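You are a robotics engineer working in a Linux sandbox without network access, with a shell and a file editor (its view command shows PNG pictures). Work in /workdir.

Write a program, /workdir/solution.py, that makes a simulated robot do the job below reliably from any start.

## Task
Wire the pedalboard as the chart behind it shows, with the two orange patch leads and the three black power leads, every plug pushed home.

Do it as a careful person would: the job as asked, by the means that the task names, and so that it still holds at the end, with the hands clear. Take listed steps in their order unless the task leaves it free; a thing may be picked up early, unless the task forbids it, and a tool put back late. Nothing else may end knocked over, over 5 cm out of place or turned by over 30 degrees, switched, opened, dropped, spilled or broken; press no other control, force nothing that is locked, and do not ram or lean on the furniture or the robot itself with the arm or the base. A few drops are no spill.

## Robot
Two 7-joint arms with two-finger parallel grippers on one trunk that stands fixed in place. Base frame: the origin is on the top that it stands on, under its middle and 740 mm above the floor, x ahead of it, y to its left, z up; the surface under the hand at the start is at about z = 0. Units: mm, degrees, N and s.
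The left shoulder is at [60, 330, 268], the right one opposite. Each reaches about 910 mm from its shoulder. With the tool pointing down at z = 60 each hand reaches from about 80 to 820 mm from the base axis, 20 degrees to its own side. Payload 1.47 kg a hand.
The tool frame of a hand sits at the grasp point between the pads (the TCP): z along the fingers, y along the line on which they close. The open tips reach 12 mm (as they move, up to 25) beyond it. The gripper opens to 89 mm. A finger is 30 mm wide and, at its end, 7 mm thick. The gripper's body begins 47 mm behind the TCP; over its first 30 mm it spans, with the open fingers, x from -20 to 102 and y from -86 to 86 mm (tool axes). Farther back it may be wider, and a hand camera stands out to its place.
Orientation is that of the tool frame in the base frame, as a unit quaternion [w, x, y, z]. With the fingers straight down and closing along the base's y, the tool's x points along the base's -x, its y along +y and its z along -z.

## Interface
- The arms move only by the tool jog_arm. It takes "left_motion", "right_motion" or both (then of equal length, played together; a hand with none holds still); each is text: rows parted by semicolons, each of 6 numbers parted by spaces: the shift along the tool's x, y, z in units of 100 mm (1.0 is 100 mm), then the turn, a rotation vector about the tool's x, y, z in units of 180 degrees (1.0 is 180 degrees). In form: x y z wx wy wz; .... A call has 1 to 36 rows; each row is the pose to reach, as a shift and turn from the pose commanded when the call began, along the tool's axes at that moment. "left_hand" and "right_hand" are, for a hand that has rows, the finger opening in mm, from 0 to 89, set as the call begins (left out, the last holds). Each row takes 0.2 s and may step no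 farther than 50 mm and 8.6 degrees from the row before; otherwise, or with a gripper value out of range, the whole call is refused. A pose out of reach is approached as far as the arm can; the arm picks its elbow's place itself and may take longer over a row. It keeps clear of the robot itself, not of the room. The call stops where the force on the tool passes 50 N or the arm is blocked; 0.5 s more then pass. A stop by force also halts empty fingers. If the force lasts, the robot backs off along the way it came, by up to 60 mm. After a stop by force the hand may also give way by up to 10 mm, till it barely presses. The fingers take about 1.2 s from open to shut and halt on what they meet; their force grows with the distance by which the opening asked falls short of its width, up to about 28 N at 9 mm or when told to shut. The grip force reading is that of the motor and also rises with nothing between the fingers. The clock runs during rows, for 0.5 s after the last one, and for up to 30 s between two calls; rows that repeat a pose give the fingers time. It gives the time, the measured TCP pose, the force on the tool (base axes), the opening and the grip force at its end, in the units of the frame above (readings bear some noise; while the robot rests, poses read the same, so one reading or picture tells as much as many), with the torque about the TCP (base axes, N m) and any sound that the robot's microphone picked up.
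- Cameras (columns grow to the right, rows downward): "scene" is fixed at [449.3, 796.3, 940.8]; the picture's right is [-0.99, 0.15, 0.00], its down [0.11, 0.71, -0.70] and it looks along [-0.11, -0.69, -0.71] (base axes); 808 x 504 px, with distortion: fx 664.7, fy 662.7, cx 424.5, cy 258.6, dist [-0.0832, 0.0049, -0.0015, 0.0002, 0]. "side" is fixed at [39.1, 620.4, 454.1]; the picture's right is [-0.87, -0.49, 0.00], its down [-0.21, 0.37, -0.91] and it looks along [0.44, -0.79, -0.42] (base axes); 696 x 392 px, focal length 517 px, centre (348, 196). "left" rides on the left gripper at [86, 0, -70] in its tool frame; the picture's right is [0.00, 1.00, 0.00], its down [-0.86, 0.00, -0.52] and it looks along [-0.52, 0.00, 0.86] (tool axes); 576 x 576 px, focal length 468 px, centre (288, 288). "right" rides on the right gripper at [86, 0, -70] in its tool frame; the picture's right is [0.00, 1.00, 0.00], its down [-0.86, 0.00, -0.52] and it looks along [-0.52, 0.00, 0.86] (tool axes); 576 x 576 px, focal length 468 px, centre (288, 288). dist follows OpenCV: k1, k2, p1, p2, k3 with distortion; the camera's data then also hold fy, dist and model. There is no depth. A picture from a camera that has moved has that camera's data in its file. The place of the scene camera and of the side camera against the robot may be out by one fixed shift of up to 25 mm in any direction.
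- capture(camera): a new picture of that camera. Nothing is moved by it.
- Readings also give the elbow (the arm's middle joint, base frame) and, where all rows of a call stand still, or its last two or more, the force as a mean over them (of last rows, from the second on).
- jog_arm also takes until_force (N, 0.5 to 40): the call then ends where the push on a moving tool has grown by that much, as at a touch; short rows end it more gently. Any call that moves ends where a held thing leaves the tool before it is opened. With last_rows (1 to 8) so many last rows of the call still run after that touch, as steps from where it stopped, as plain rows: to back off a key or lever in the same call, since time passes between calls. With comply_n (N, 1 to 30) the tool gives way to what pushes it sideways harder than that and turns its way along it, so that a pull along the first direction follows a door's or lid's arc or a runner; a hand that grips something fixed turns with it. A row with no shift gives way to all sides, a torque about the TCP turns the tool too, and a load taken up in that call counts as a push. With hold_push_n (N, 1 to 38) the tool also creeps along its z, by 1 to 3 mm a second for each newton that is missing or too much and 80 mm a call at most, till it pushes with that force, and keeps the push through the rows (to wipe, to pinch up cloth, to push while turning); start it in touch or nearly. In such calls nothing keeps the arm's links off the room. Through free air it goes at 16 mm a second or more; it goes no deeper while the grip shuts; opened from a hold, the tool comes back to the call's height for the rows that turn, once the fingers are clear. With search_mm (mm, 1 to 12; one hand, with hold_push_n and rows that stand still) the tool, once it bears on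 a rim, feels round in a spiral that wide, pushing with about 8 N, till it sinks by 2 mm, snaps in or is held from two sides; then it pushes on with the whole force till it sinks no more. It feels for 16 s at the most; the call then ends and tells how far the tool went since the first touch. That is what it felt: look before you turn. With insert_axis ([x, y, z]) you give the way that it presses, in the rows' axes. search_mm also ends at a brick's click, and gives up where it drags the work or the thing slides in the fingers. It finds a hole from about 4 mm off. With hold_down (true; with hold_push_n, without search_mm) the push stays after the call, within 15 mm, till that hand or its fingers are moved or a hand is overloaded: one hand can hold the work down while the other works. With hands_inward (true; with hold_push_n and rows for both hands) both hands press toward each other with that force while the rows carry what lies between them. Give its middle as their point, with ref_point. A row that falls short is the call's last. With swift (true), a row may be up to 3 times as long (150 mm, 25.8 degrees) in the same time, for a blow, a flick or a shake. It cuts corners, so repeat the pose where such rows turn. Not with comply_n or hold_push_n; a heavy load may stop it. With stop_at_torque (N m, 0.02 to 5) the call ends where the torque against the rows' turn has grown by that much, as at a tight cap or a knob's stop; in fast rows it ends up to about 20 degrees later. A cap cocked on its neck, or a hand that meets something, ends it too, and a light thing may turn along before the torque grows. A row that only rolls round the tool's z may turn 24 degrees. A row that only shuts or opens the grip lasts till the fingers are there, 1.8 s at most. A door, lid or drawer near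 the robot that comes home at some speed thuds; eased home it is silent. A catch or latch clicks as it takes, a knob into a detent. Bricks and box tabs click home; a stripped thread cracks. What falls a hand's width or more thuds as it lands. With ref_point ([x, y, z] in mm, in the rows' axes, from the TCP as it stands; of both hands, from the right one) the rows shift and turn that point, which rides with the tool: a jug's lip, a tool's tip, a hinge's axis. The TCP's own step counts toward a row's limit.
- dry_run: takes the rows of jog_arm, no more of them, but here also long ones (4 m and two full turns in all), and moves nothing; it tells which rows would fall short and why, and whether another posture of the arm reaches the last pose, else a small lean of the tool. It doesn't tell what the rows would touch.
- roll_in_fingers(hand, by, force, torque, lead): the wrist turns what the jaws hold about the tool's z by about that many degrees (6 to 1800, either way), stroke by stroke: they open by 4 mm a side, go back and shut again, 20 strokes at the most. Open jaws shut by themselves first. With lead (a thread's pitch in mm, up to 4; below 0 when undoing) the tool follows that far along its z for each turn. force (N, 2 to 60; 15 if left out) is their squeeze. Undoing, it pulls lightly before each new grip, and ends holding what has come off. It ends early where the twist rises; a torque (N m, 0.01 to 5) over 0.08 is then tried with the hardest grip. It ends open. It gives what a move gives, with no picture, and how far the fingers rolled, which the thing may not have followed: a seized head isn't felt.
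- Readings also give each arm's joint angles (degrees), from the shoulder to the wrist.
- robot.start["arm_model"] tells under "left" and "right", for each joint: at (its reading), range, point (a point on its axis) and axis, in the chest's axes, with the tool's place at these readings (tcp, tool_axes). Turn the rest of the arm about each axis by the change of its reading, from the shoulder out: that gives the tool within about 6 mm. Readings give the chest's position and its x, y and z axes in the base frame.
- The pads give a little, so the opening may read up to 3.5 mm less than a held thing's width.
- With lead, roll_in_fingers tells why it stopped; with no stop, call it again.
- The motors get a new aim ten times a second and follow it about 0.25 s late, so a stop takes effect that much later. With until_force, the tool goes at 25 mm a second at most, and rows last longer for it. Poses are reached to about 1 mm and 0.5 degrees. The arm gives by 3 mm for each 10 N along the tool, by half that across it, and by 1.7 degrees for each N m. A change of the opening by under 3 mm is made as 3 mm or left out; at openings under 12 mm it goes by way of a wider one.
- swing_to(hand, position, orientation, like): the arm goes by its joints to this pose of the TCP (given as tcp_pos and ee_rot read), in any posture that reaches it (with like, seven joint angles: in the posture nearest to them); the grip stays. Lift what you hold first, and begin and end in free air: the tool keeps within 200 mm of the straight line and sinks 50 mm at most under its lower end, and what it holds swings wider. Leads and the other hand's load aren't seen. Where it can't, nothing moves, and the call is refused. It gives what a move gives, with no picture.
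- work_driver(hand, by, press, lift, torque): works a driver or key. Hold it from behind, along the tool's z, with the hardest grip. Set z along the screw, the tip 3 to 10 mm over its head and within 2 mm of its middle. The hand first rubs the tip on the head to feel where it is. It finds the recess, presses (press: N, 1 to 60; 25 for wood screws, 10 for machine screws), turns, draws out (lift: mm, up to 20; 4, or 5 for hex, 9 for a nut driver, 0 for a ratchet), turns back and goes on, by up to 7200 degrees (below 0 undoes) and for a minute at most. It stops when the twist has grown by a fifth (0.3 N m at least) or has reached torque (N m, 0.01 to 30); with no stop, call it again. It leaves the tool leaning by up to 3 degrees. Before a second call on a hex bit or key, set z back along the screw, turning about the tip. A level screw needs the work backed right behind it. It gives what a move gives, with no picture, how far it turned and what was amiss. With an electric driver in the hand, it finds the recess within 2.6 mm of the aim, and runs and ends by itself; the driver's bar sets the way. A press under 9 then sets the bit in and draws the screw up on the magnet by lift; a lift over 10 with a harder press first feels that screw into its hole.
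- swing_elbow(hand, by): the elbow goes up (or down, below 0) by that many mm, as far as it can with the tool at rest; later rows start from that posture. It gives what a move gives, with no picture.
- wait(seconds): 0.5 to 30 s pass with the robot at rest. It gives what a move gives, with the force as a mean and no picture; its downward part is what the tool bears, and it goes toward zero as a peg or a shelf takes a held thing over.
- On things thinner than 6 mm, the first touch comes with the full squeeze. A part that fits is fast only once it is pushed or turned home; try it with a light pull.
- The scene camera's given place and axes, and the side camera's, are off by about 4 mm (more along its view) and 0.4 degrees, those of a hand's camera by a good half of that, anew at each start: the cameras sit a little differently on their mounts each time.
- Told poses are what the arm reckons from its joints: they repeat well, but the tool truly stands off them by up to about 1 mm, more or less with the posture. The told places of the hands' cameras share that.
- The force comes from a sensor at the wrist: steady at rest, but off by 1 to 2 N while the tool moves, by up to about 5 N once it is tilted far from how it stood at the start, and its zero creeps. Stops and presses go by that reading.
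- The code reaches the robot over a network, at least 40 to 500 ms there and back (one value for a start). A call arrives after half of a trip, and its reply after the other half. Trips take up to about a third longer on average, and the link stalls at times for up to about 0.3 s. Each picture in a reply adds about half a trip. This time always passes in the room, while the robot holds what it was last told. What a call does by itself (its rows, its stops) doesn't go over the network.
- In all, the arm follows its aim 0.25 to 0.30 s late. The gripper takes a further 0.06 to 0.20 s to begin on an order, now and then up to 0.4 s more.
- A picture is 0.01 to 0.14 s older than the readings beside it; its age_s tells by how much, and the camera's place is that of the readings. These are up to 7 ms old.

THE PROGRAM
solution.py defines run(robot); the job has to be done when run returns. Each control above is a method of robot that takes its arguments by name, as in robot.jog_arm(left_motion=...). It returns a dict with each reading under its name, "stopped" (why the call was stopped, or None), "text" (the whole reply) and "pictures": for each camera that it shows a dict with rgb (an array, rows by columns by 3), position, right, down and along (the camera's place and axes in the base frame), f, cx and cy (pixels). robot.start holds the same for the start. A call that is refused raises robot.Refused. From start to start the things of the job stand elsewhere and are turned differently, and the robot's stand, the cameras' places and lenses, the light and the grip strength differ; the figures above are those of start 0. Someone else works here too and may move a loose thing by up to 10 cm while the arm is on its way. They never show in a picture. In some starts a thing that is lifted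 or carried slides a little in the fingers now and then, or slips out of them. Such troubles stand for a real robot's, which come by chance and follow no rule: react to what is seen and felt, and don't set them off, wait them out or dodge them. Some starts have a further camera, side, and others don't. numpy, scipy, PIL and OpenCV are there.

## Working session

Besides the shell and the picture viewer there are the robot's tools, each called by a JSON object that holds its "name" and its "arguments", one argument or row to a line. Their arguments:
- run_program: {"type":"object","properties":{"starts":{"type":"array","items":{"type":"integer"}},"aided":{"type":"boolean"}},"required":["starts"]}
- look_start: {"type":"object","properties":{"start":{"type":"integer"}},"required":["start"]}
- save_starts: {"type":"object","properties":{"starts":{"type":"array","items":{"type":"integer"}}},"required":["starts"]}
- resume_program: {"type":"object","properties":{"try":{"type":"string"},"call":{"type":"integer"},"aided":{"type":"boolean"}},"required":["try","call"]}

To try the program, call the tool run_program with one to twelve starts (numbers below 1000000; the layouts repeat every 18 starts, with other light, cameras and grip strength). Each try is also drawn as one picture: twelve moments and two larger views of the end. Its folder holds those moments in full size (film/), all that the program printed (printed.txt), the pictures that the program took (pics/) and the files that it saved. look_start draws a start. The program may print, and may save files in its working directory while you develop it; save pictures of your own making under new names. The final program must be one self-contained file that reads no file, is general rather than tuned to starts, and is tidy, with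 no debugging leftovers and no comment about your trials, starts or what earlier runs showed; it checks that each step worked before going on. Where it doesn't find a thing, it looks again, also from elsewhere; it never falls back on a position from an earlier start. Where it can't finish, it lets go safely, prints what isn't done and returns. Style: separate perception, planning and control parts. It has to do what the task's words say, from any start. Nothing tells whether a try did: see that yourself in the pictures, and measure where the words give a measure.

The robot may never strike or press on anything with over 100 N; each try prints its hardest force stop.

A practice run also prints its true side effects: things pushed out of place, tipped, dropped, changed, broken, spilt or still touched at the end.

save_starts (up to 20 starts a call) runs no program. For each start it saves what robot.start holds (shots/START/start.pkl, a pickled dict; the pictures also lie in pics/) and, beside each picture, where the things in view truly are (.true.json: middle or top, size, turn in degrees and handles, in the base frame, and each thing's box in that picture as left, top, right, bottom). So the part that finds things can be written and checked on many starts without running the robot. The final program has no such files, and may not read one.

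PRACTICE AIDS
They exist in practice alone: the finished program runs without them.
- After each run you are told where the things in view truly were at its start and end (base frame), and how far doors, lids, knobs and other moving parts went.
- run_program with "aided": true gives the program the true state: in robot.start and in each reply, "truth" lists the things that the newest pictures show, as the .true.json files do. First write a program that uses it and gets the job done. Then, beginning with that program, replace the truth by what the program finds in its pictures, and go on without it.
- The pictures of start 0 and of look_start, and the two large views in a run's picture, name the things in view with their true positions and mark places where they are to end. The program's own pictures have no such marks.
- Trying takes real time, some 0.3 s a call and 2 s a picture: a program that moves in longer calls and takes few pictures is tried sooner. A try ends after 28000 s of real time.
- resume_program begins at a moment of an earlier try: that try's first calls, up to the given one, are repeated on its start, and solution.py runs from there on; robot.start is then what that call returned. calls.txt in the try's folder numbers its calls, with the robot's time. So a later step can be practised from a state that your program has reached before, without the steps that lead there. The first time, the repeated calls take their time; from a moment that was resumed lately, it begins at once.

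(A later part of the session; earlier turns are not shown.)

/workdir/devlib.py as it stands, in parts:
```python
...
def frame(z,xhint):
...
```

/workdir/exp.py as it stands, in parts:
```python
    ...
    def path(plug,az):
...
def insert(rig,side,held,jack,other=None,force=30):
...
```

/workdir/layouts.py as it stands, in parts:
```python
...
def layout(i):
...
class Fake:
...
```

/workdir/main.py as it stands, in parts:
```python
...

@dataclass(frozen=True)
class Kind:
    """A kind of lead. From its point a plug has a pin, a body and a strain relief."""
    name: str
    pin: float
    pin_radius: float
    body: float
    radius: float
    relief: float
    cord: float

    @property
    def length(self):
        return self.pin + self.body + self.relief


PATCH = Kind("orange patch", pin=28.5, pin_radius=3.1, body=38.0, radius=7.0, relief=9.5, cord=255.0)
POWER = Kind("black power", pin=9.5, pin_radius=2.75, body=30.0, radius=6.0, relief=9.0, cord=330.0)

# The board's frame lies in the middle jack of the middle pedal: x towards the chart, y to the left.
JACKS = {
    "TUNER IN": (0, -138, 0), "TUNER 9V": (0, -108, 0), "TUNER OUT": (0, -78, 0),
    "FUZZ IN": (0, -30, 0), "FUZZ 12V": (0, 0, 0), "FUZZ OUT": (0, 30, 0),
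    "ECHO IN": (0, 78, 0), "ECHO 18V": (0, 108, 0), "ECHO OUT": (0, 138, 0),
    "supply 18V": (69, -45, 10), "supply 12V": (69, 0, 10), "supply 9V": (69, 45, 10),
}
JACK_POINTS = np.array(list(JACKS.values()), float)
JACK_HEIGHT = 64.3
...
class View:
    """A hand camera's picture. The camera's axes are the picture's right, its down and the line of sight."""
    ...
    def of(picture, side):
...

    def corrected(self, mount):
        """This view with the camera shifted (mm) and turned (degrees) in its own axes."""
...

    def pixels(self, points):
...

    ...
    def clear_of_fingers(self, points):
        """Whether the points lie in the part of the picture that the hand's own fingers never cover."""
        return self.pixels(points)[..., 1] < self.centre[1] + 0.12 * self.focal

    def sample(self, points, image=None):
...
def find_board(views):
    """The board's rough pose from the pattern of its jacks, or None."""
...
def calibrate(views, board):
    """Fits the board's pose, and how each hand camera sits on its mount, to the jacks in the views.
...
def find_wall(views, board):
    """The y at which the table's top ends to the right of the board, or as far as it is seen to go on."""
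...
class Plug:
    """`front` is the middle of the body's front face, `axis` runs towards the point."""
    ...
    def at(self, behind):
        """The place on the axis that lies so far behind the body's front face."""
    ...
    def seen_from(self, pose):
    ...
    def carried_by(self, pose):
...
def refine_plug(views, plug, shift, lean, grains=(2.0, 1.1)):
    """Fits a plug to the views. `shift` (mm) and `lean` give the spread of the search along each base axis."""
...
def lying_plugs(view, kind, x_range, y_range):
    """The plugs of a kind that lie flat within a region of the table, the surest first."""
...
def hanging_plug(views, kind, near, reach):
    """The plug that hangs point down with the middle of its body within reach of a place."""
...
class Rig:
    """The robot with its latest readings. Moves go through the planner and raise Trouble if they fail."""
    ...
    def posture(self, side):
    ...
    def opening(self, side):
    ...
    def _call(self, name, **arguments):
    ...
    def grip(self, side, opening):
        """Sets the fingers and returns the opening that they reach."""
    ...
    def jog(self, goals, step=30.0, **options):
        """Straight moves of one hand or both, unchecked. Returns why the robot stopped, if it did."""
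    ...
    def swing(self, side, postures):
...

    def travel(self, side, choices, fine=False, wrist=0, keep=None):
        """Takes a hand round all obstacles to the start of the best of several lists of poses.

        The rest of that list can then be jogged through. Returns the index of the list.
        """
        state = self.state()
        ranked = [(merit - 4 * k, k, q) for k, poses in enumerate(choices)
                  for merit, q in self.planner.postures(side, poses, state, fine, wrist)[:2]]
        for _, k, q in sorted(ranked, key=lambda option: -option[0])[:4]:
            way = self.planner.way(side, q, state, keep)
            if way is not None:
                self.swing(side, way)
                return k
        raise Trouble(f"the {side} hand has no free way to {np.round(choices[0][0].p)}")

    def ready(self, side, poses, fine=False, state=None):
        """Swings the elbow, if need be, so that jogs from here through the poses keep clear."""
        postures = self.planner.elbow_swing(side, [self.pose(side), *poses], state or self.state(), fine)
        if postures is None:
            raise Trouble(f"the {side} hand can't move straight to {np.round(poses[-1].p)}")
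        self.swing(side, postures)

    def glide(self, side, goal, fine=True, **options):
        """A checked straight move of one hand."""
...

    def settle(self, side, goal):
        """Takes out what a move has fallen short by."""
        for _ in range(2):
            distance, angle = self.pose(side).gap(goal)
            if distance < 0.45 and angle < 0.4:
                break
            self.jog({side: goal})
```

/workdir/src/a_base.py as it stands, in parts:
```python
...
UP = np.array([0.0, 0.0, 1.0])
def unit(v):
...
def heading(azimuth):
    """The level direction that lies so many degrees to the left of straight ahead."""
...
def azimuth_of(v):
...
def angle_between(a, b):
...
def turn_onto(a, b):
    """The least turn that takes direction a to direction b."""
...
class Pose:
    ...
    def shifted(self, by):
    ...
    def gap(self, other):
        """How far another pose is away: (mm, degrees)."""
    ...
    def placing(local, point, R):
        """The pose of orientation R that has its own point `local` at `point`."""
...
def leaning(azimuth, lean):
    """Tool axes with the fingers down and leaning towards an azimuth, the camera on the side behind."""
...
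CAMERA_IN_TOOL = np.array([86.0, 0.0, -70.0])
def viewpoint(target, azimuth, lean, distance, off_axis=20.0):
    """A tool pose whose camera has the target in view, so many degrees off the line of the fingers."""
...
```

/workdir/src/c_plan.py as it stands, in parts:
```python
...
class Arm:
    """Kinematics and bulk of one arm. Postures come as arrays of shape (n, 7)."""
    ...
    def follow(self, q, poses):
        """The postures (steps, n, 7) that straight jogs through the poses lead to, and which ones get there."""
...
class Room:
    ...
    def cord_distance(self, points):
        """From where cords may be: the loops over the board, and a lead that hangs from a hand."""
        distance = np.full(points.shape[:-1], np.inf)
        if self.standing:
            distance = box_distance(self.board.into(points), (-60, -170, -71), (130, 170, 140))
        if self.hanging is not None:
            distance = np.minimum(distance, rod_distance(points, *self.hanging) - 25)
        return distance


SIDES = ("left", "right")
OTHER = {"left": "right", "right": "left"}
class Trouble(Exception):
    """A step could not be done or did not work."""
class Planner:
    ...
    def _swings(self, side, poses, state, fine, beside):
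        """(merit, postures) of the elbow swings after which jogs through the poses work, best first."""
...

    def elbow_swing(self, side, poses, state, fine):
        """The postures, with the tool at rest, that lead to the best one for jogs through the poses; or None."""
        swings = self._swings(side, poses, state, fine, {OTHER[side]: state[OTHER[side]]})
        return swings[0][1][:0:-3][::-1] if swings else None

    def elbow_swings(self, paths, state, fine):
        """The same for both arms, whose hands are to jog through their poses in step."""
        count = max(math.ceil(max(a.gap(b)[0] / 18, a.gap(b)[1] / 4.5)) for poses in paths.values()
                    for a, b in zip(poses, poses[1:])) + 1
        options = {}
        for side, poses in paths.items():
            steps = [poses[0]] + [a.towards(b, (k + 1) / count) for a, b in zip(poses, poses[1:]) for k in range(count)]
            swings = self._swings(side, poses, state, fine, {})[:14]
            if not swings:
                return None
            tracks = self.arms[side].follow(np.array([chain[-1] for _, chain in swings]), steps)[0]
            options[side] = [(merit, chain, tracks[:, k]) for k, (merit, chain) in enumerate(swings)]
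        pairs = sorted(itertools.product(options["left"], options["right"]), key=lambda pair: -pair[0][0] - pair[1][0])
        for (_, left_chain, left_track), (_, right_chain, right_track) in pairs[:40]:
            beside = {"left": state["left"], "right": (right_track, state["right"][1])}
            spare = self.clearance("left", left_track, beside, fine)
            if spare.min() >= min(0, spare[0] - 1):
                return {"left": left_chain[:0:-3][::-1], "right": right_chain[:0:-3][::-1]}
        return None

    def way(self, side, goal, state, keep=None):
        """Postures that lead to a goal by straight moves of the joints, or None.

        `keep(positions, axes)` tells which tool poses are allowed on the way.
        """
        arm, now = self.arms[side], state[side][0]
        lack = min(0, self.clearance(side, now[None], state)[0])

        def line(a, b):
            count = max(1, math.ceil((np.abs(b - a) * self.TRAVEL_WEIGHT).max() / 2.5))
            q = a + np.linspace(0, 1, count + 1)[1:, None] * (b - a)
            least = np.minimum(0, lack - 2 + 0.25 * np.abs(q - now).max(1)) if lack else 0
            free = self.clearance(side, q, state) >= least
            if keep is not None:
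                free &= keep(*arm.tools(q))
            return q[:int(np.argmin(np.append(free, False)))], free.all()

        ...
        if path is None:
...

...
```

View /workdir/tmp/b.png

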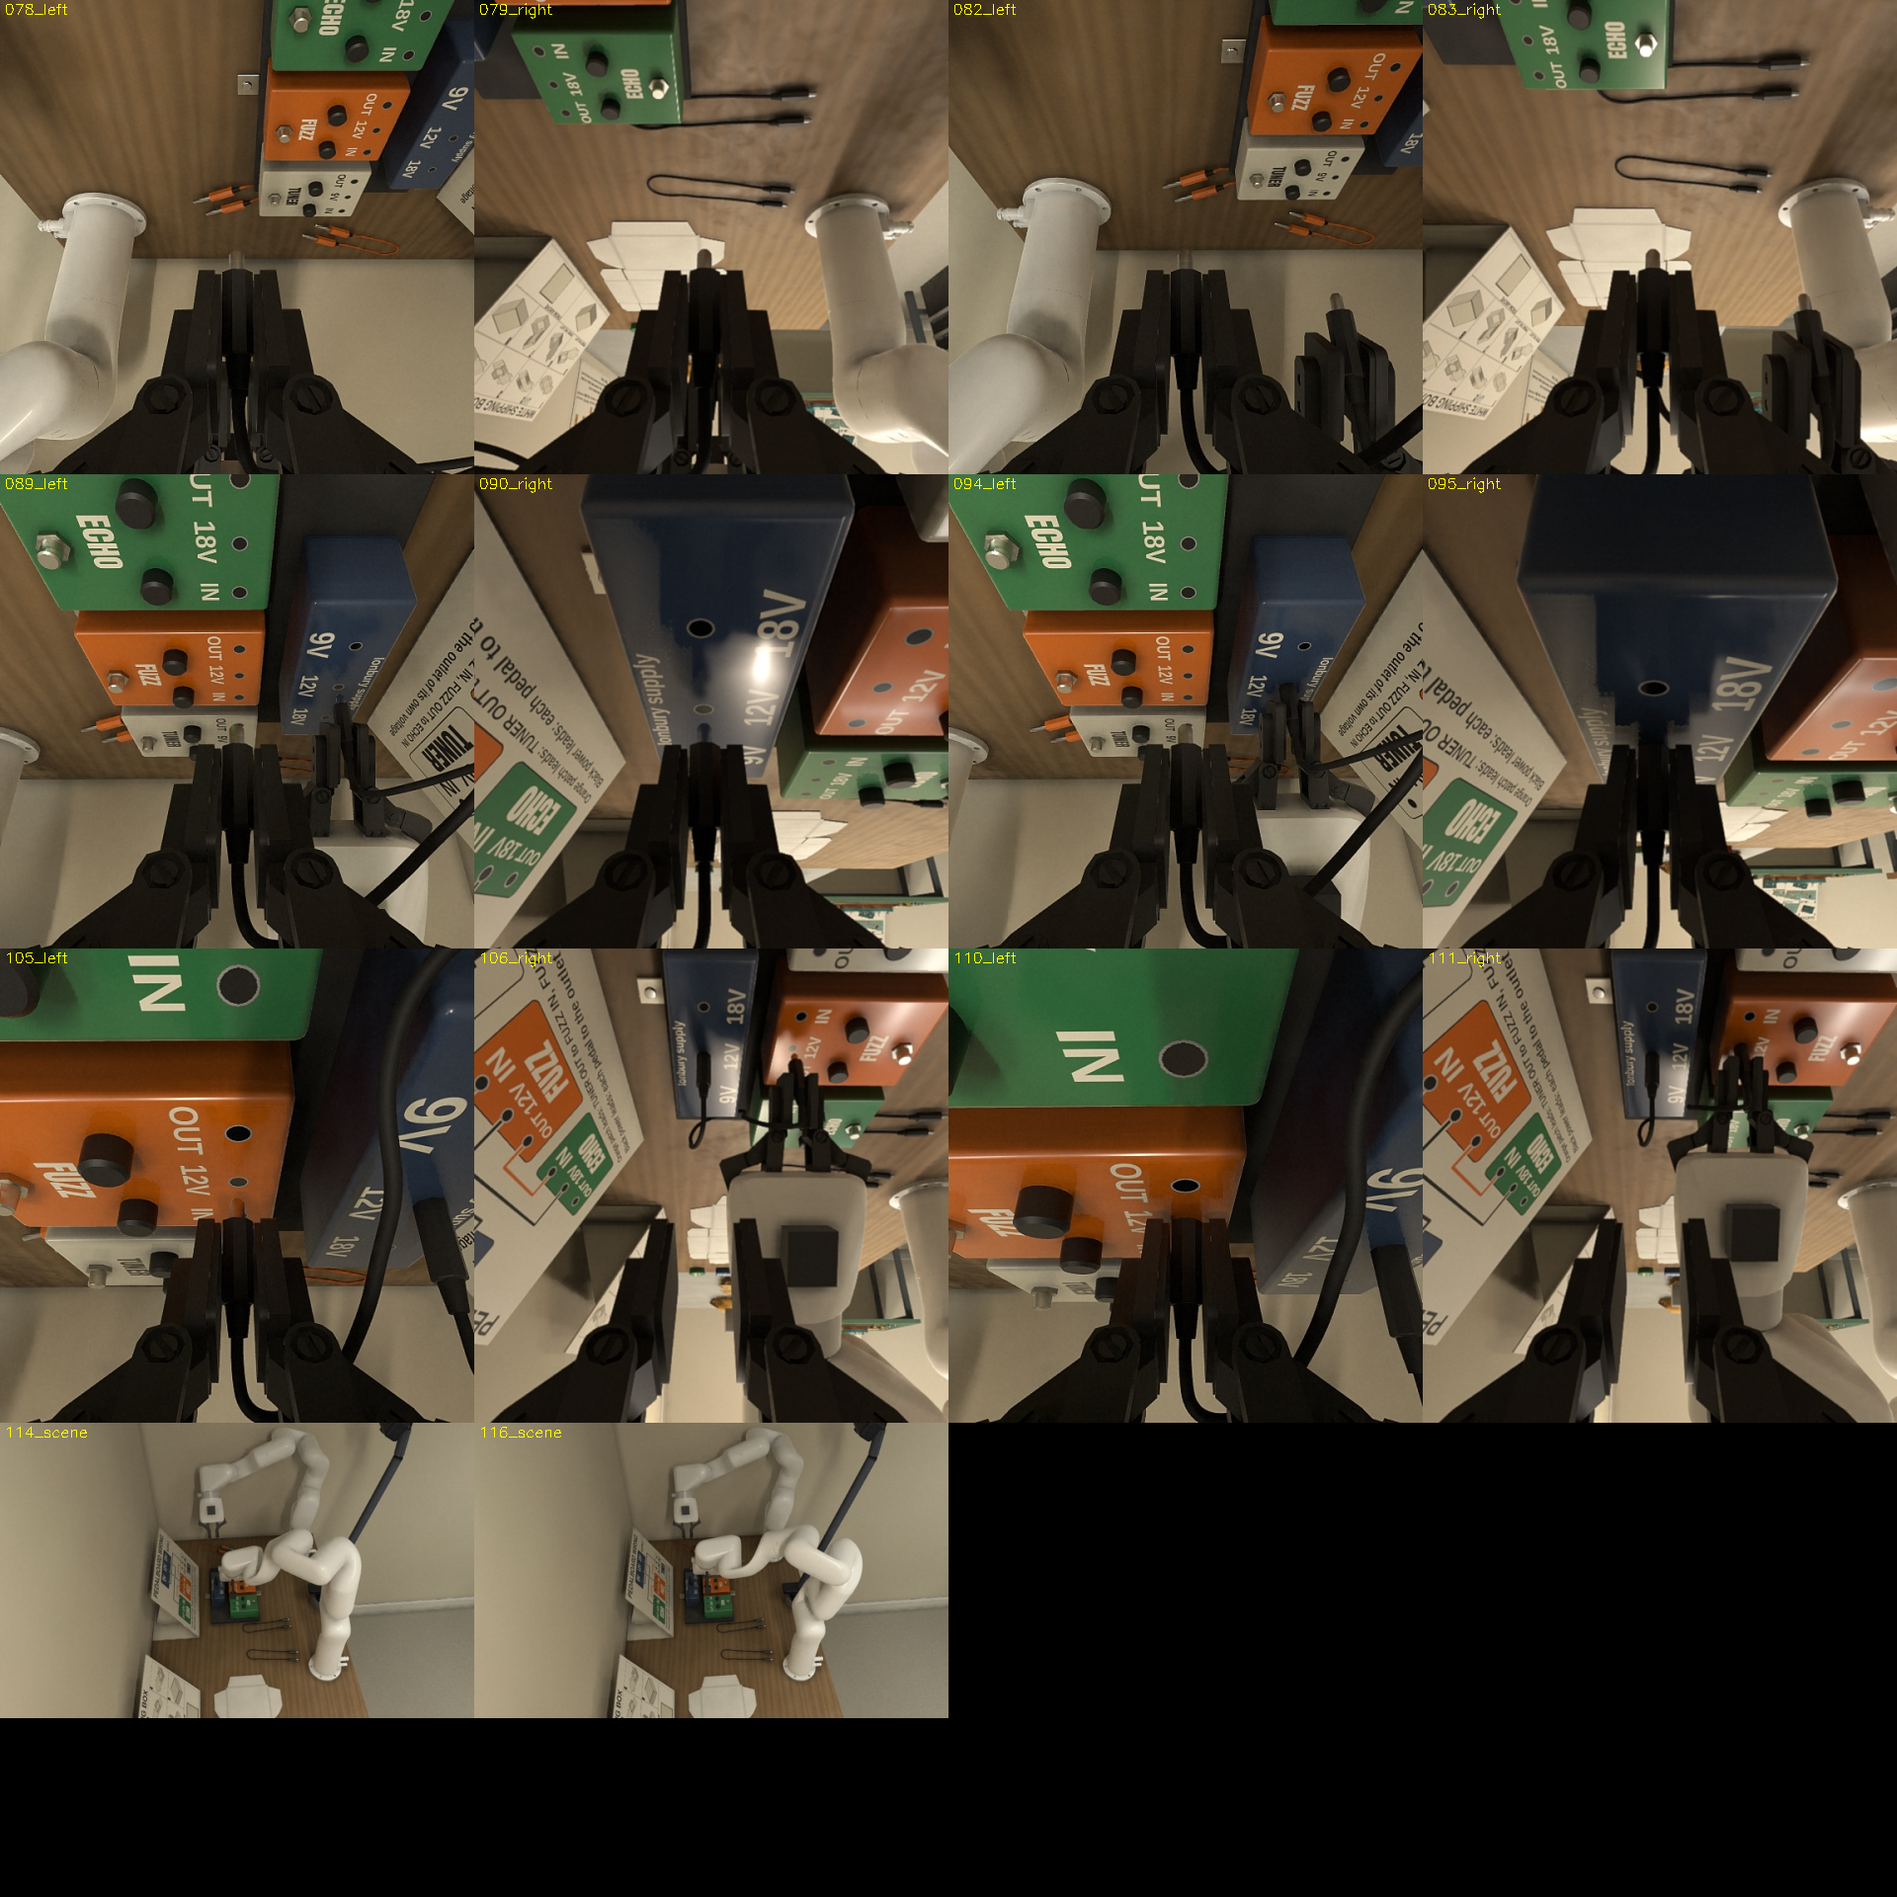

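View /workdir/runs/012_start2/film.png

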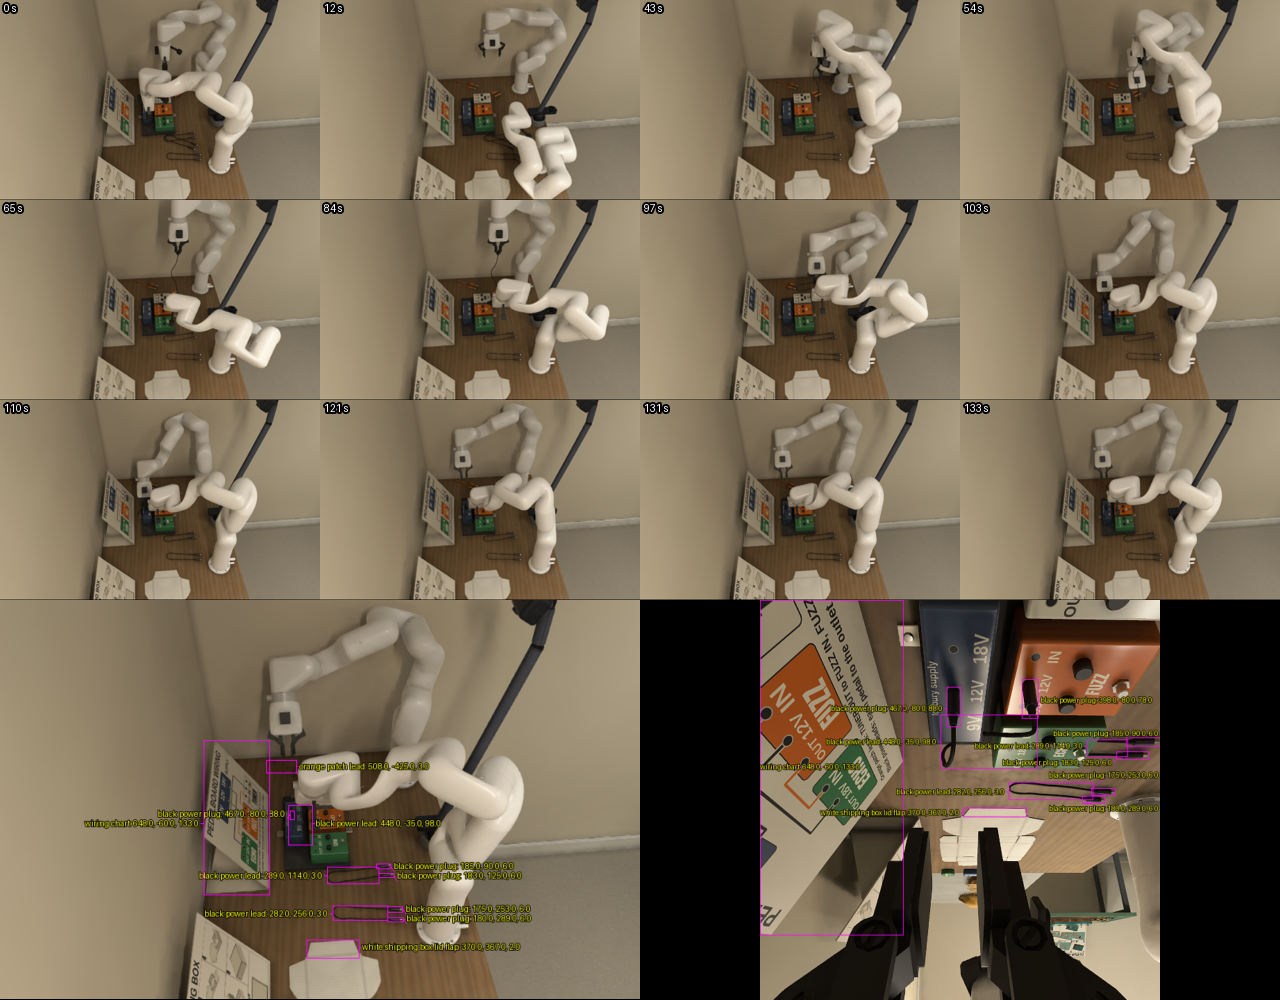

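```bash
cd /workdir && python3 - <<'E'
p='src/b_facts.py'; s=open(p).read()
s=s.replace('''JACK_POINTS =''','''

@dataclass(frozen=True)
class Link:
    """A connection of the chart: each hand's jack, the hand that plugs in first, and the azimuth
    on the board towards which the slack is laid so that it covers no jack that is still needed."""
    kind: Kind
    left: str
    right: str
    first: str
    slack: float

    def jack(self, side):
        return self.left if side == "left" else self.right


# In this order no tall plug ever stands on the side that a hand leans in from.
CHART = [
    Link(PATCH, left="FUZZ IN", right="TUNER OUT", first="right", slack=155),
    Link(POWER, left="FUZZ 12V", right="supply 12V", first="right", slack=190),
    Link(PATCH, left="ECHO IN", right="FUZZ OUT", first="right", slack=160),
    Link(POWER, left="supply 9V", right="TUNER 9V", first="left", slack=225),
    Link(POWER, left="ECHO 18V", right="supply 18V", first="right", slack=125),
]

JACK_POINTS =''')
open(p,'w').write(s)

p='src/c_plan.py'; s=open(p).read()
s=s.replace("(-60, -170, -71), (130, 170, 140))","(-130, -170, -65), (130, 170, 100))")
open(p,'w').write(s)

p='src/d_control.py'; s=open(p).read()
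old=s[s.index('    def travel('):s.index('    def ready(')]
new='''    def travel(self, side, choices, fine=False, wrist=0, keep=None):
        """Takes a hand round all obstacles to the start of the best of several lists of poses.

        The rest of that list can then be jogged through. Returns the index of the list.
        """
        found = self.planner.route(side, choices, self.state(), fine, wrist, keep)
        if found is None:
            raise Trouble(f"the {side} hand has no free way to {np.round(choices[0][0].p)}")
        self.swing(side, found[1])
        return found[0]

'''
s=s.replace(old,new)
old=s[s.index('    def ready('):s.index('    def settle(')]
new='''    def glide(self, choices, fine=True, **options):
        """Checked straight moves along the first of the choices that keeps clear; returns its index.

        A choice gives a list of poses for one hand, or lists of equal length for both.
        """
        for index, paths in enumerate(choices):
            swings = self.planner.elbow_swings({side: [self.pose(side), *poses] for side, poses in paths.items()},
                                               self.state(), fine)
            if swings is not None:
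                break
        else:
            raise Trouble(f"no straight move to {[np.round(poses[-1].p).tolist() for poses in choices[0].values()]} keeps clear")
        for side, postures in swings.items():
            self.swing(side, postures)
        for poses in zip(*paths.values()):
            stopped = self.jog(dict(zip(paths, poses)), **options)
            if stopped:
                raise Trouble(stopped)
        return index

    def push(self, side, axis, force, search):
        """Feels for a hole along a tool-frame axis and pushes into it. Returns whether it snapped."""
        self._call("jog_arm", **{side + "_motion": "; ".join(["0 0 0 0 0 0"] * 3)}, hold_push_n=force,
                   search_mm=search, insert_axis=np.asarray(axis).tolist())
        return "snap" in str(self.readings.get("heard", ""))

'''
s=s.replace(old,new)
open(p,'w').write(s)

p='src/c_plan.py'; s=open(p).read()
old=s[s.index('    def elbow_swing('):s.index('        count = max(math.ceil(max(a.gap')]
new='''    def elbow_swings(self, paths, state, fine):
        """For one arm or both, the postures that lead with the tool at rest to the best one for
        jogs through its poses; or None if there is none."""
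        if len(paths) == 1:
            (side, poses), = paths.items()
            swings = self._swings(side, poses, state, fine, {OTHER[side]: state[OTHER[side]]})
            return {side: swings[0][1][:0:-3][::-1]} if swings else None
'''
s=s.replace(old,new)
s=s.replace('''    def way(self''','''    def route(self, side, choices, state, fine, wrist, keep):
        """(index, postures on the way) for the best of several lists of poses, the earlier preferred; or None."""
        ranked = []
        for index, poses in enumerate(choices):
            ranked += [(merit - 4 * index, index, q) for merit, q in self.postures(side, poses, state, fine, wrist)[:2]]
            if len(ranked) >= 4 and max(option[0] for option in ranked) > 30 - 4 * index:
                break
        for _, index, q in sorted(ranked, key=lambda option: -option[0])[:6]:
            way = self.way(side, q, state, keep)
            if way is not None:
                return index, way
        return None

    def way(self''')
open(p,'w').write(s)

p='src/bb_see.py'; s=open(p).read()
s=s.replace('''        """Whether the points lie in the part of the picture that the hand's own fingers never cover."""
        return self.pixels(points)[..., 1] < self.centre[1] + 0.12 * self.focal
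''','''        """Whether the points lie in a part of the picture that the hand's wide open fingers leave free."""
        across, down = np.moveaxis((self.pixels(points) - self.centre) / self.focal, -1, 0)
        return (down < 0.1) | (np.abs(across) < 0.33)
''')
open(p,'w').write(s)
E
cat > src/cc_poses.py <<'E'

# ======================================================================================
# Planning: how the hands hold and carry the plugs
# ======================================================================================

FACING = {"left": -90.0, "right": 90.0}
HALF_TURN = np.diag([-1.0, -1.0, 1.0])
GRASP_POINT = np.array([-6.0, 0.0, 13.5])
GRASP_LEAN = 28.0
GRASP_BEHIND = {PATCH: 32.0, POWER: 26.5}
PAD_CORNERS = np.array([(16.0, 0.0, 25.0), (-16.0, 0.0, 25.0)])
CORD_BEND = 28.0


@dataclass
class Hold:
    """A plug in a hand, in the tool's frame. Only an upright hold can plug it in."""
    plug: Plug
    upright: bool

    def axes(self, side, lean, turned=0.0):
        """Tool axes that lean towards the other hand, with the cord leaving on that side."""
        R = leaning(FACING[side] + turned, lean)
        return R if self.plug.axis[0] > 0 else R @ HALF_TURN

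    def carrying(self, side, place, lean, turned=0.0):
        """The tool pose that has the middle of the plug's body at a place."""
        return Pose.placing(self.plug.at(self.plug.kind.body / 2), place, self.axes(side, lean, turned))

    def standing(self, side, point, turned=0.0):
        """The tool pose that has the plug point down with its point at a place."""
        R = leaning(FACING[side] + turned, GRASP_LEAN)
        return Pose.placing(self.plug.point, point, turn_onto(R @ self.plug.axis, -UP) @ R)

    def hang_place(self, pose):
        """Where the middle of the body of the lead's other plug will hang."""
        plug = self.plug.carried_by(pose)
        kind, bend = plug.kind, math.radians(angle_between(plug.axis, UP)) / 2
        out = 2 * CORD_BEND * math.sin(bend) * heading(azimuth_of(-plug.axis))
        drop = kind.cord + kind.relief + kind.body / 2 - 2 * CORD_BEND * (1 - math.cos(bend))
        return plug.at(kind.body + kind.relief) + out - drop * UP

    def dangling(self, side, place, lean, turned=0.0):
        """The tool pose that lets the lead's other plug hang at a place."""
        R = self.axes(side, lean, turned)
        return Pose(place - self.hang_place(Pose(np.zeros(3), R)), R)


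def table_grasp(plug, behind, lean, camera_at_point):
    """The tool pose that pinches a lying plug, or its cord, so far behind the front of its body.

    The fingers lean towards the plug's point and reach down to what it lies on.
    """
    R = leaning(azimuth_of(plug.axis), lean) @ (HALF_TURN if camera_at_point else np.eye(3))
    lowest = PAD_CORNERS[np.argmin(PAD_CORNERS @ R[2])] * (min(1, abs(lean) / 25), 1, 1)
    pose = Pose.placing(lowest, plug.at(behind), R)
    pose.p[2] = plug.front[2] - plug.kind.radius + 0.5 - (PAD_CORNERS @ R[2]).min()
    return pose


def upright_grasp(plug, azimuth):
    """The tool pose that takes a hanging or standing plug, and the direction in which it comes in."""
    tilt = turn_onto(-UP, plug.axis)
    pose = Pose.placing(GRASP_POINT, plug.at(GRASP_BEHIND[plug.kind]), tilt @ leaning(azimuth, GRASP_LEAN))
    return pose, tilt @ heading(azimuth)


def hand_over_place(board):
    """Where plugs are to hang: within easy reach of both hands, high above the cords on the board."""
    return np.array([250.0, 0.0, 250.0])

E
cat > src/e_job.py <<'E'

# ======================================================================================
# The job
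# ======================================================================================

class Job:
    def __init__(self, robot):
        self.rig = Rig(robot)
        self.room = self.rig.room
        self.holds = {}
        self.place = None
        self.missed = []

    def say(self, text):
        print(f"{self.rig.readings['clock']:.0f} s: {text}")

    def look(self, side):
        return self.rig.look(side)

    # ---- Finding the board

    def park(self, side):
        back = -heading(FACING[side])
        self.rig.travel(side, [[Pose(out * back + (x, 0, 340), leaning(FACING[side] * share, 5))]
                               for out, x, share in ((300, 280, 1), (300, 280, 1.4), (250, 240, 1.7), (200, 220, 2))], wrist=1)

    def look_from(self, side, poses):
        """A view from the best of the poses, as a list that is empty if the hand can't get there."""
        try:
            self.rig.travel(side, [[pose] for pose in poses])
        except Trouble:
            return []
        return [self.look(side)]

    def locate_board(self):
        views = [View.of(self.rig.robot.start["pictures"][side], side) for side in SIDES]
        self.room.board = find_board(views)
        for side in ("right", "left"):
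            self.park(side)
            if self.room.board is None:
                views.append(self.look(side))
                self.room.board = find_board(views[-1:]) or find_board(views)
        for x, y in ((320, -120), (320, 80), (220, -200), (380, -260)):
            if self.room.board is None:
                views += self.look_from("left", [viewpoint((x, y, 0), azimuth, 5, 470) for azimuth in (-90, -50, -130)])
                self.room.board = find_board(views[-1:]) or find_board(views)
        if self.room.board is None:
            raise Trouble("the pedalboard is not to be seen")
        return views

    def survey(self):
        """Finds the board and the wall, and how the cameras sit on the hands."""
        views = self.locate_board()
        middle = self.room.board.out((25, 0, 0))
        stands = [(0, 22, 230), (35, 8, 270), (-28, -5, 280), (60, 0, 300), (10, -12, 300), (0, 5, 340)]
        for side in ("left", "right"):
            found = []
            for turned, lean, distance in stands:
                if len(found) < 3:
                    azimuth = FACING[side] * (1 + turned / 90)
                    found += self.look_from(side, [viewpoint(middle, azimuth, lean, distance)])
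            views += found
            self.park(side)
        self.room.board, self.rig.mounts, used = calibrate(views, self.room.board)
        if min(used.values()) < 2:
            raise Trouble("the jacks don't show in enough pictures")
        wall_y = find_wall([view.corrected(self.rig.mounts[view.side]) for view in views], self.room.board)
        if wall_y is not None:
            self.room.wall_y = min(wall_y, self.room.wall_y + 15)
        self.place = hand_over_place(self.room.board)
        self.say(f"the board is at {np.round(self.room.board.p, 1)}, the wall at y = {self.room.wall_y:.0f}")

    # ---- Picking a lead up

    def search_stands(self, kind):
        """(hand, place on the table) to look at, the likeliest first."""
        x, y, _ = self.room.board.p
        right = [("right", (x - 130, y - 285)), ("right", (x + 20, y - 285))]
        left = [("left", (x - 170, y + 300)), ("left", (x - 20, y + 300))]
        front = [("right", (x - 210, y - 110)), ("left", (x - 210, y + 90))]
        far = [("left", (x - 120, y + 520))]
        return right + front + left + far if kind is PATCH else left + front + far + right

    def pick(self, kind):
        for side, (x, y) in self.search_stands(kind):
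            self.rig.grip(side, 89)
            target = np.array([max(x, 190), y, 0])
            views = self.look_from(side, [viewpoint(target, azimuth, -12, 340, 17) for azimuth in (180, FACING[side], 0, -FACING[side])])
            plugs = [plug for view in views for plug in lying_plugs(view, kind, self.room)]
            if self.pick_among(plugs, side):
                return
            self.park(side)
        self.missed.clear()
        raise Trouble(f"no {kind.name} lead is to be seen where a hand can take it")

    def pick_among(self, plugs, looker):
        """Tries the best grasp of the plugs that a hand can get to. False if there is none."""
        plugs = [plug for plug in plugs if sum(np.linalg.norm(plug.front - place) < 10 for place in self.missed) < 2]
        for on_cord in (False, True):
            for side in (looker, OTHER[looker]):
                state = {side: (self.rig.posture(side), TABLE_OPENING)}
                for plug in plugs:
                    ways = [way for way in grasp_ways(plug.kind, on_cord)
                            if self.rig.planner.postures(side, lift_path(plug, way, self.place)[:3], state, fine=True)]
                    if ways:
                        if side != looker:
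                            self.park(looker)
                        self.pick_plug(side, plug, ways)
                        return True
        return False

    def pick_plug(self, side, plug, ways):
        rig, kind = self.rig, plug.kind
        self.missed.append(plug.front)
        rig.grip(side, TABLE_OPENING)
        way = ways[rig.travel(side, [lift_path(plug, way, self.place)[:3] for way in ways], fine=True)]
        plug = refine_plug([self.look(side)], plug, (3, 3, 0), (0.08, 0.08, 0), (2.5, 1.6, 1.0))
        if plug.score < LYING_SCORE:
            raise Trouble(f"the plug is no longer at {np.round(plug.front)}")
        above, grasp, *_ = lift_path(plug, way, self.place)
        rig.glide([{side: [above, grasp.shifted(16 * UP)]}])
        rig.jog({side: grasp}, until_force=5)
        short = rig.pose(side).p[2] - grasp.p[2]
        if short > 4 or rig.grip(side, 0) < 1.2:
            rig.grip(side, TABLE_OPENING)
            rig.jog({side: above})
            raise Trouble("the fingers did not get hold of the plug")
        self.holds[side] = Hold(plug.seen_from(rig.pose(side)), upright=False)
        self.say(f"the {side} hand has a {kind.name} lead")
        rig.jog({side: above})

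    # ---- Getting both plugs upright

    def check_holds(self):
        for side in list(self.holds):
            if self.rig.opening(side) < (8 if self.holds[side].upright else 1.2):
                del self.holds[side]
                raise Trouble(f"the plug has slipped out of the {side} hand")

    def hang(self, side):
        """Lifts a lead till its other plug hangs free, and brings that to the hand-over place."""
        rig, hold = self.rig, self.holds[side]
        pose = rig.pose(side)
        if np.linalg.norm(hold.hang_place(pose) - self.place) < 30 and rig.posture(side)[6] > -120:
            return
        rise = 150 - hold.hang_place(pose)[2]
        if rise > 10:
            across = (self.place - pose.p) * (1, 1, 0)
            rig.glide([{side: [Pose(pose.p + (rise - less) * UP + share * across + (ahead, 0, 0), pose.R)]}
                       for less in (0, 50, 100, 180) for share, ahead in ((0, 0), (0, 80), (0.3, 0), (0.3, 80), (0.6, 0), (0.6, 80))], step=15)
            self.check_holds()
        floor = min(rig.pose(side).p[2], self.place[2] + hold.plug.kind.cord - 80) - 30
        rig.travel(side, [[hold.dangling(side, self.place, lean)] for lean in ((10, 18) if hold.upright else (15, 30))],
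                   keep=lambda p, R: (p[:, 2] > floor) & (R[:, 2, 2] < -0.4))
        self.check_holds()

    def still_view(self, side):
        """A view once the hanging plug has stopped swinging."""
        for seconds in (8, 6, 8, 10, 15, 20):
            self.rig.wait(seconds)
            self.check_holds()
            views = [self.look(side), self.look(side)]
            if not moved(*views):
                break
        return views[1]

    def find_hanging(self, side):
        rig, holder = self.rig, OTHER[side]
        kind, near = self.holds[holder].plug.kind, self.holds[holder].hang_place(rig.pose(holder))
        views = []
        self.room.hanging = (near - 60 * UP, near + 280 * UP)
        try:
            for stands, reach in ((((30, 115), (-26, 115), (0, 100)), 45), (((45, 190), (-12, 190), (15, 170)), 90)):
                for turned, back in stands:
                    azimuths = [FACING[side] * (1 + (turned + more) / 90) for more in (0, 10, -10)]
                    rig.travel(side, [[Pose.placing(GRASP_POINT, near - back * heading(azimuth) + (back - 55) * UP, leaning(azimuth, lean))]
                                      for lean in (25, 10) for azimuth in azimuths], wrist=1)
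                    views.append(self.still_view(side) if len(views) % 3 == 0 else self.look(side))
                plug = hanging_plug(views[-3:], kind, near, reach)
                if plug.score > HANGING_SCORE:
                    return plug, views[-3:]
        finally:
            self.room.hanging = None
        raise Trouble("the hanging plug is not to be seen")

    def take_hanging(self, side):
        rig = self.rig
        rig.grip(side, 60)
        plug, views = self.find_hanging(side)
        grasps = [upright_grasp(plug, FACING[side] + turned) for turned in (0, 15, -15, 30, -30, 50, -50)]
        grasp, way_in = grasps[rig.glide([{side: [grasp.shifted(-55 * way_in), grasp]} for grasp, way_in in grasps], step=14)]
        rig.settle(side, grasp)
        again = refine_plug(views + 2 * [self.look(side)], plug, (1, 1, 1), (0.03, 0.03, 0.03), (1.5, 1.0))
        if again.score < HANGING_SCORE or np.linalg.norm(again.front - plug.front) > 4 or not self.shut_on(side, again):
            rig.grip(side, 60)
            rig.jog({side: grasp.shifted(-70 * way_in)})
            raise Trouble("the fingers missed the hanging plug")
        self.say(f"the {side} hand has a plug upright")

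    def shut_on(self, side, plug):
        """Shuts the fingers on a plug that stands or hangs between them. Returns whether they hold it."""
        if abs(self.rig.grip(side, 0) - 2 * plug.kind.radius) > 2.5:
            return False
        held = plug.seen_from(self.rig.pose(side))
        self.holds[side] = Hold(Plug(held.kind, held.front * (1, 0, 1), unit(held.axis * (1, 0, 1))), upright=True)
        return True

    def side_by_side(self, height, apart=140):
        """Poses with both plugs level with each other, so far above the hand-over place."""
        return {side: hold.carrying(side, self.place + height * UP - apart / 2 * heading(FACING[side]), GRASP_LEAN)
                for side, hold in self.holds.items()}

    def come_level(self):
        self.rig.glide([{side: [pose] for side, pose in self.side_by_side(height, apart).items()}
                        for height, apart in ((120, 140), (150, 160), (60, 140))])
        self.check_holds()

    def let_hang(self, side):
        """Lowers this hand's plug till it all but hangs from the other hand, and lets it go."""
        rig, holder, hold = self.rig, OTHER[side], self.holds[side]
        self.come_level()
        back = -heading(FACING[side])
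        rig.glide([{holder: [self.holds[holder].dangling(holder, self.place, 10)],
                    side: [hold.carrying(side, self.place + 25 * back + slack * UP, lean)]}
                   for slack in (25, 60) for lean in ((GRASP_LEAN,) if hold.upright else (55, 45, 35))])
        self.check_holds()
        rig.grip(side, 60)
        del self.holds[side]
        pose = rig.pose(side)
        rig.glide([{side: [pose.shifted(far * back + up * UP)]} for far, up in ((70, 40), (55, 70), (40, 40))])

    # ---- Plugging in

    def jack_place(self, jack):
        return self.room.board.out(JACKS[jack])

    def slack_places(self, link):
        """Places for the second plug's point that stretch the cord out the way its slack is to lie."""
        start = self.jack_place(link.jack(link.first))
        return [start + share * link.kind.cord * self.room.board.R @ heading(link.slack + turned * np.sign(link.slack - 180)) + up * UP
                for share, turned, up in ((0.62, 0, 75), (0.55, 12, 80), (0.5, 30, 80), (0.45, 55, 90), (0.4, 80, 90))]

    def carry_to_board(self, link):
        rig, first, second = self.rig, link.first, OTHER[link.first]
        self.come_level()
        over = self.jack_place(link.jack(first)) + 60 * UP
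        rig.glide([{side: [self.holds[side].standing(side, point + 90 * UP), self.holds[side].standing(side, point)]
                    for side, point in ((first, over), (second, waiting))} for waiting in self.slack_places(link)])
        self.check_holds()

    def plug_in(self, side, jack):
        """Pushes the held plug home, lets it go and draws the hand away."""
        rig, hold, place = self.rig, self.holds[side], self.jack_place(jack)
        ready = hold.standing(side, place + 4 * UP)
        rig.glide([{side: [ready.shifted(up * UP), ready.shifted(25 * UP)]} for up in (60, 40)], step=15)
        for force, search in ((28, 6), (38, 10)):
            self.check_holds()
            rig.jog({side: ready}, until_force=6)
            snapped = rig.push(side, hold.plug.axis, force, search)
            miss = hold.plug.carried_by(rig.pose(side)).front - place
            if snapped and np.linalg.norm(miss[:2]) < 14:
                break
            if miss[2] > hold.plug.kind.pin - 3:
                rig.jog({side: ready.shifted(12 * UP)})
        else:
            rig.jog({side: rig.pose(side).shifted((hold.plug.kind.pin + 40) * UP)}, step=10)
            hold.upright = False
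            raise Trouble(f"the plug did not snap into {jack}")
        rig.grip(side, 2 * hold.plug.kind.radius + 7)
        del self.holds[side]
        self.room.standing[jack] = hold.plug.kind
        self.say(f"{jack} is plugged")
        self.draw_away(side)

    def draw_away(self, side):
        """Draws an open hand back and up from the board, taking care not to pull on a cord."""
        rig, back = self.rig, -heading(FACING[side])
        rig.jog({side: rig.pose(side).shifted(30 * back + 45 * UP)}, until_force=6)
        pose = rig.pose(side)
        rig.glide([{side: [pose.shifted(far * back + up * UP)]} for far, up in ((70, 110), (40, 120), (10, 120), (10, 70))], until_force=6)

    def pull_out(self, side, jack):
        """Takes a standing plug upright and pulls it out of its jack."""
        rig, kind = self.rig, self.room.standing[jack]
        plug = Plug(kind, self.jack_place(jack), -UP)
        grasp, way_in = upright_grasp(plug, FACING[side])
        rig.grip(side, 2 * kind.radius + 7)
        del self.room.standing[jack]
        try:
            before = grasp.shifted(45 * UP - 30 * way_in)
            rig.travel(side, [[before.shifted(110 * UP - far * way_in), before, grasp] for far in (40, 10)], fine=True, wrist=1)
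            rig.glide([{side: [before]}])
            rig.jog({side: grasp}, until_force=8)
            if rig.pose(side).gap(grasp)[0] > 3 or not self.shut_on(side, plug):
                rig.grip(side, 2 * kind.radius + 7)
                self.draw_away(side)
                raise Trouble(f"the fingers did not get hold of the plug in {jack}")
        except Trouble:
            self.room.standing[jack] = kind
            raise
        rig.jog({side: grasp.shifted((kind.pin + 45) * UP)}, step=4)
        self.check_holds()

    # ---- The whole

    def next_step(self, link):
        """Does what brings a link nearer to done, going by what the hands hold and what is plugged."""
        self.check_holds()
        plugged = [side for side in SIDES if link.jack(side) in self.room.standing]
        awry = [side for side, hold in self.holds.items() if not hold.upright]
        if plugged:
            side = OTHER[plugged[0]]
            if side in self.holds and not awry:
                self.plug_in(side, link.jack(side))
            else:
                self.pull_out(plugged[0], link.jack(plugged[0]))
        elif not self.holds:
            for side in SIDES:
                self.park(side)
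            self.pick(link.kind)
        elif len(self.holds) == 1:
            side, = self.holds
            self.hang(side)
            self.take_hanging(OTHER[side])
        elif awry:
            self.let_hang(awry[0])
        else:
            self.carry_to_board(link)
            self.plug_in(link.first, link.jack(link.first))

    def is_done(self, link):
        return link.left in self.room.standing and link.right in self.room.standing

    def wire(self, link):
        troubles = 0
        while not self.is_done(link):
            try:
                self.next_step(link)
            except Trouble as trouble:
                self.say(trouble)
                troubles += 1
                if troubles > 8:
                    raise

    def run(self):
        self.survey()
        for link in CHART:
            self.wire(link)
        for side in SIDES:
            self.park(side)


def run(robot):
    Job(robot).run()
E
cat >> src/cc_poses.py <<'E'

TABLE_OPENING = 27.0


def grasp_ways(kind, on_cord):
    """(behind, lean, camera at the point) for taking a lying plug by its body or by its cord, the best first."""
    if on_cord:
        return [(kind.body + kind.relief + more, lean, camera_at_point) for more in (22, 42)
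                for lean in (0, -8, 8) for camera_at_point in (True, False)]
    return [(kind.body / 2, lean, camera_at_point) for lean in (0, 15, 30, -18, 42) for camera_at_point in (True, False)]


def lift_path(plug, way, place):
    grasp = table_grasp(plug, *way)
    return [grasp.shifted(70 * UP), grasp, grasp.shifted(110 * UP)]

E
cat > build.sh <<'E'
cd /workdir/src; cat a_base.py b_facts.py bb_see.py bb_see2.py c_plan.py cc_poses.py d_control.py e_job.py > ../main.py
E
cat > fake.py <<'E'
"""Kinematic stand-in: checks that the planner finds every move of the job in a layout."""
import sys,io,contextlib; sys.path.insert(0,'/workdir')
from layouts import *
import main
class KRobot:
    class Refused(Exception): pass
    def __init__(s,start):
        s.start=start; s.arms={h:Arm(start,h) for h in SIDES}; s.q={h:np.array(start[h+'_joint angles'],float) for h in SIDES}
        s.op={h:88.8 for h in SIDES}; s.t=0; s.calls=0; s.pics=0; s.width=12; s.swings=0
    def read(s,**k):
        r={'clock':s.t,'stopped':None,**k}; s.calls+=1
        for h in SIDES:
            p=s.arms[h].pose(s.q[h]); x,y,z,w=Rotation.from_matrix(p.R).as_quat()
            r.update({h+'_tcp_pos':p.p,h+'_ee_rot':[w,x,y,z],h+'_joint angles':s.q[h],h+'_opening':s.op[h],h+'_ft_force':[0,0,0],h+'_grip_force':0})
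        return r
    def capture(s,camera): s.pics+=1; return {'pictures':s.start['pictures']}
    def wait(s,seconds): s.t+=seconds; return s.read()
    def swing_to(s,hand,position,orientation,like): s.q[hand]=np.array(like); s.t+=1.8; s.swings+=1; return s.read()
    def jog_arm(s,**k):
        stop=None; n=1
        for h in SIDES:
            if h+'_hand' in k: s.op[h]=k[h+'_hand'] or s.width
            if h+'_motion' in k:
                rows=[np.array(r.split(),float) for r in k[h+'_motion'].split(';')]; p=s.arms[h].pose(s.q[h]); n=len(rows)
                if 'insert_axis' in k: rows=[np.r_[np.array(k['insert_axis'])*((PATCH if s.width>13 else POWER).pin+4)/100,0,0,0]]
                P=[p]+[Pose(p.out(r[:3]*100),p.R@Rotation.from_rotvec(r[3:]*np.pi).as_matrix()) for r in rows]
                tr,good=s.arms[h].follow(s.q[h][None],P); s.q[h]=tr[-1,0]
                if not good[0]: stop='fell short'
        s.t+=0.2*n+0.6
        return s.read(stopped=stop,**({'heard':'snap'} if 'insert_axis' in k else {}))
def play(i,seed=0,place=None,fail=None):
    st,b,w,P=layout(i); R=KRobot(st); job=Job(R); rng=np.random.default_rng(seed)
    leads=[]
    while P:
        a=P.pop(0); k=min((k for k in range(len(P)) if P[k].kind is a.kind),key=lambda k:abs(np.linalg.norm(P[k].front-a.front)-36)+angle_between(P[k].axis,a.axis)); leads.append((a,P.pop(k)))
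    main.find_board=lambda v:b; main.calibrate=lambda v,bb:(b,job.rig.mounts,{'left':3,'right':3}); main.find_wall=lambda v,bb:w
    main.moved=lambda *a:False; main.LYING_SCORE=main.HANGING_SCORE=0.4
    if place is not None: main.hand_over_place=lambda b:np.array(place,float)
    def lying(view,kind,room):
        R.width=2*kind.radius; side=job.last_side; cam=job.rig.pose(side).out(CAMERA_IN_TOOL)
        return [p for l in leads for p in l if p.kind is kind and np.abs(p.front-cam)[:2].max()<230]
    main.lying_plugs=lying
    def look(side): job.last_side=side; R.pics+=1; return View.of(st['pictures'][side],side)
    job.look=look
    main.refine_plug=lambda v,p,*a:Plug(p.kind,p.front,p.axis,1)
    main.hanging_plug=lambda v,kind,near,reach:Plug(kind,near+rng.normal(0,12,3)-UP*kind.body/2,unit(-UP+rng.normal(0,0.2,3)*(1,1,0)),1)
    pp=job.pick_plug
    def pick_plug(side,plug,ways):
        pp(side,plug,ways); leads[:]=[l for l in leads if not any(p is plug for p in l)]
        if ways[0][0]>plug.kind.body: print('by cord')
    job.pick_plug=pick_plug
    out=io.StringIO(); t=time.time()
    try:
        with contextlib.redirect_stdout(out): job.run()
        res='ok'
    except Trouble as e: res='FAILED'
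    bad=[l for l in out.getvalue().split('\n') if l and not any(w in l for w in (' has a ','is plugged','board is at'))]
    print(i,res,len(job.room.standing),f't {R.t:.0f} calls {R.calls} swings {R.swings} pics {R.pics} cpu {time.time()-t:.0f}',bad[:3],flush=True)
if __name__=='__main__':
    for i in sys.argv[1].split(','): play(int(i),place=eval(sys.argv[2]) if len(sys.argv)>2 else None)
E
sh build.sh; export OMP_NUM_THREADS=1; (python3 fake.py 0,1,2,3,4,5,6,7,8 > tmp/o1.txt 2>&1 & python3 fake.py 9,10,11,12,13,14,15,16,17 > tmp/o2.txt 2>&1; wait); cat tmp/o1.txt tmp/o2.txt
```

```text
0 ok 10 t 502 calls 295 swings 100 pics 66 cpu 7 []
1 ok 10 t 503 calls 296 swings 101 pics 66 cpu 7 []
2 ok 10 t 500 calls 294 swings 99 pics 66 cpu 7 []
3 ok 10 t 503 calls 296 swings 101 pics 66 cpu 7 []
4 ok 10 t 496 calls 292 swings 97 pics 66 cpu 7 []
5 ok 10 t 495 calls 291 swings 96 pics 66 cpu 7 []
6 ok 10 t 552 calls 335 swings 121 pics 79 cpu 28 ['403 s: the left hand has no free way to [168.  62.  96.]', '408 s: the left hand has no free way to [168.  62.  96.]', '413 s: the left hand has no free way to [164.  26.  96.]']
7 ok 10 t 501 calls 295 swings 100 pics 66 cpu 8 []
8 ok 10 t 503 calls 296 swings 101 pics 66 cpu 8 []
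9 FAILED 4 t 344 calls 214 swings 105 pics 53 cpu 11 ['225 s: the left hand has no free way to [ 179. -348.   96.]', '232 s: the left hand has no free way to [ 179. -348.   96.]', '246 s: the right hand has no free way to [ 186. -313.   96.]']
10 ok 10 t 505 calls 297 swings 102 pics 66 cpu 7 []
11 ok 10 t 495 calls 291 swings 96 pics 66 cpu 7 []
12 ok 10 t 516 calls 303 swings 108 pics 66 cpu 8 []
13 ok 10 t 514 calls 302 swings 107 pics 66 cpu 7 []
14 ok 10 t 508 calls 299 swings 104 pics 66 cpu 7 []
15 ok 10 t 500 calls 294 swings 99 pics 66 cpu 7 []
16 ok 10 t 503 calls 296 swings 101 pics 66 cpu 8 []
17 ok 10 t 503 calls 296 swings 101 pics 66 cpu 7 []
```

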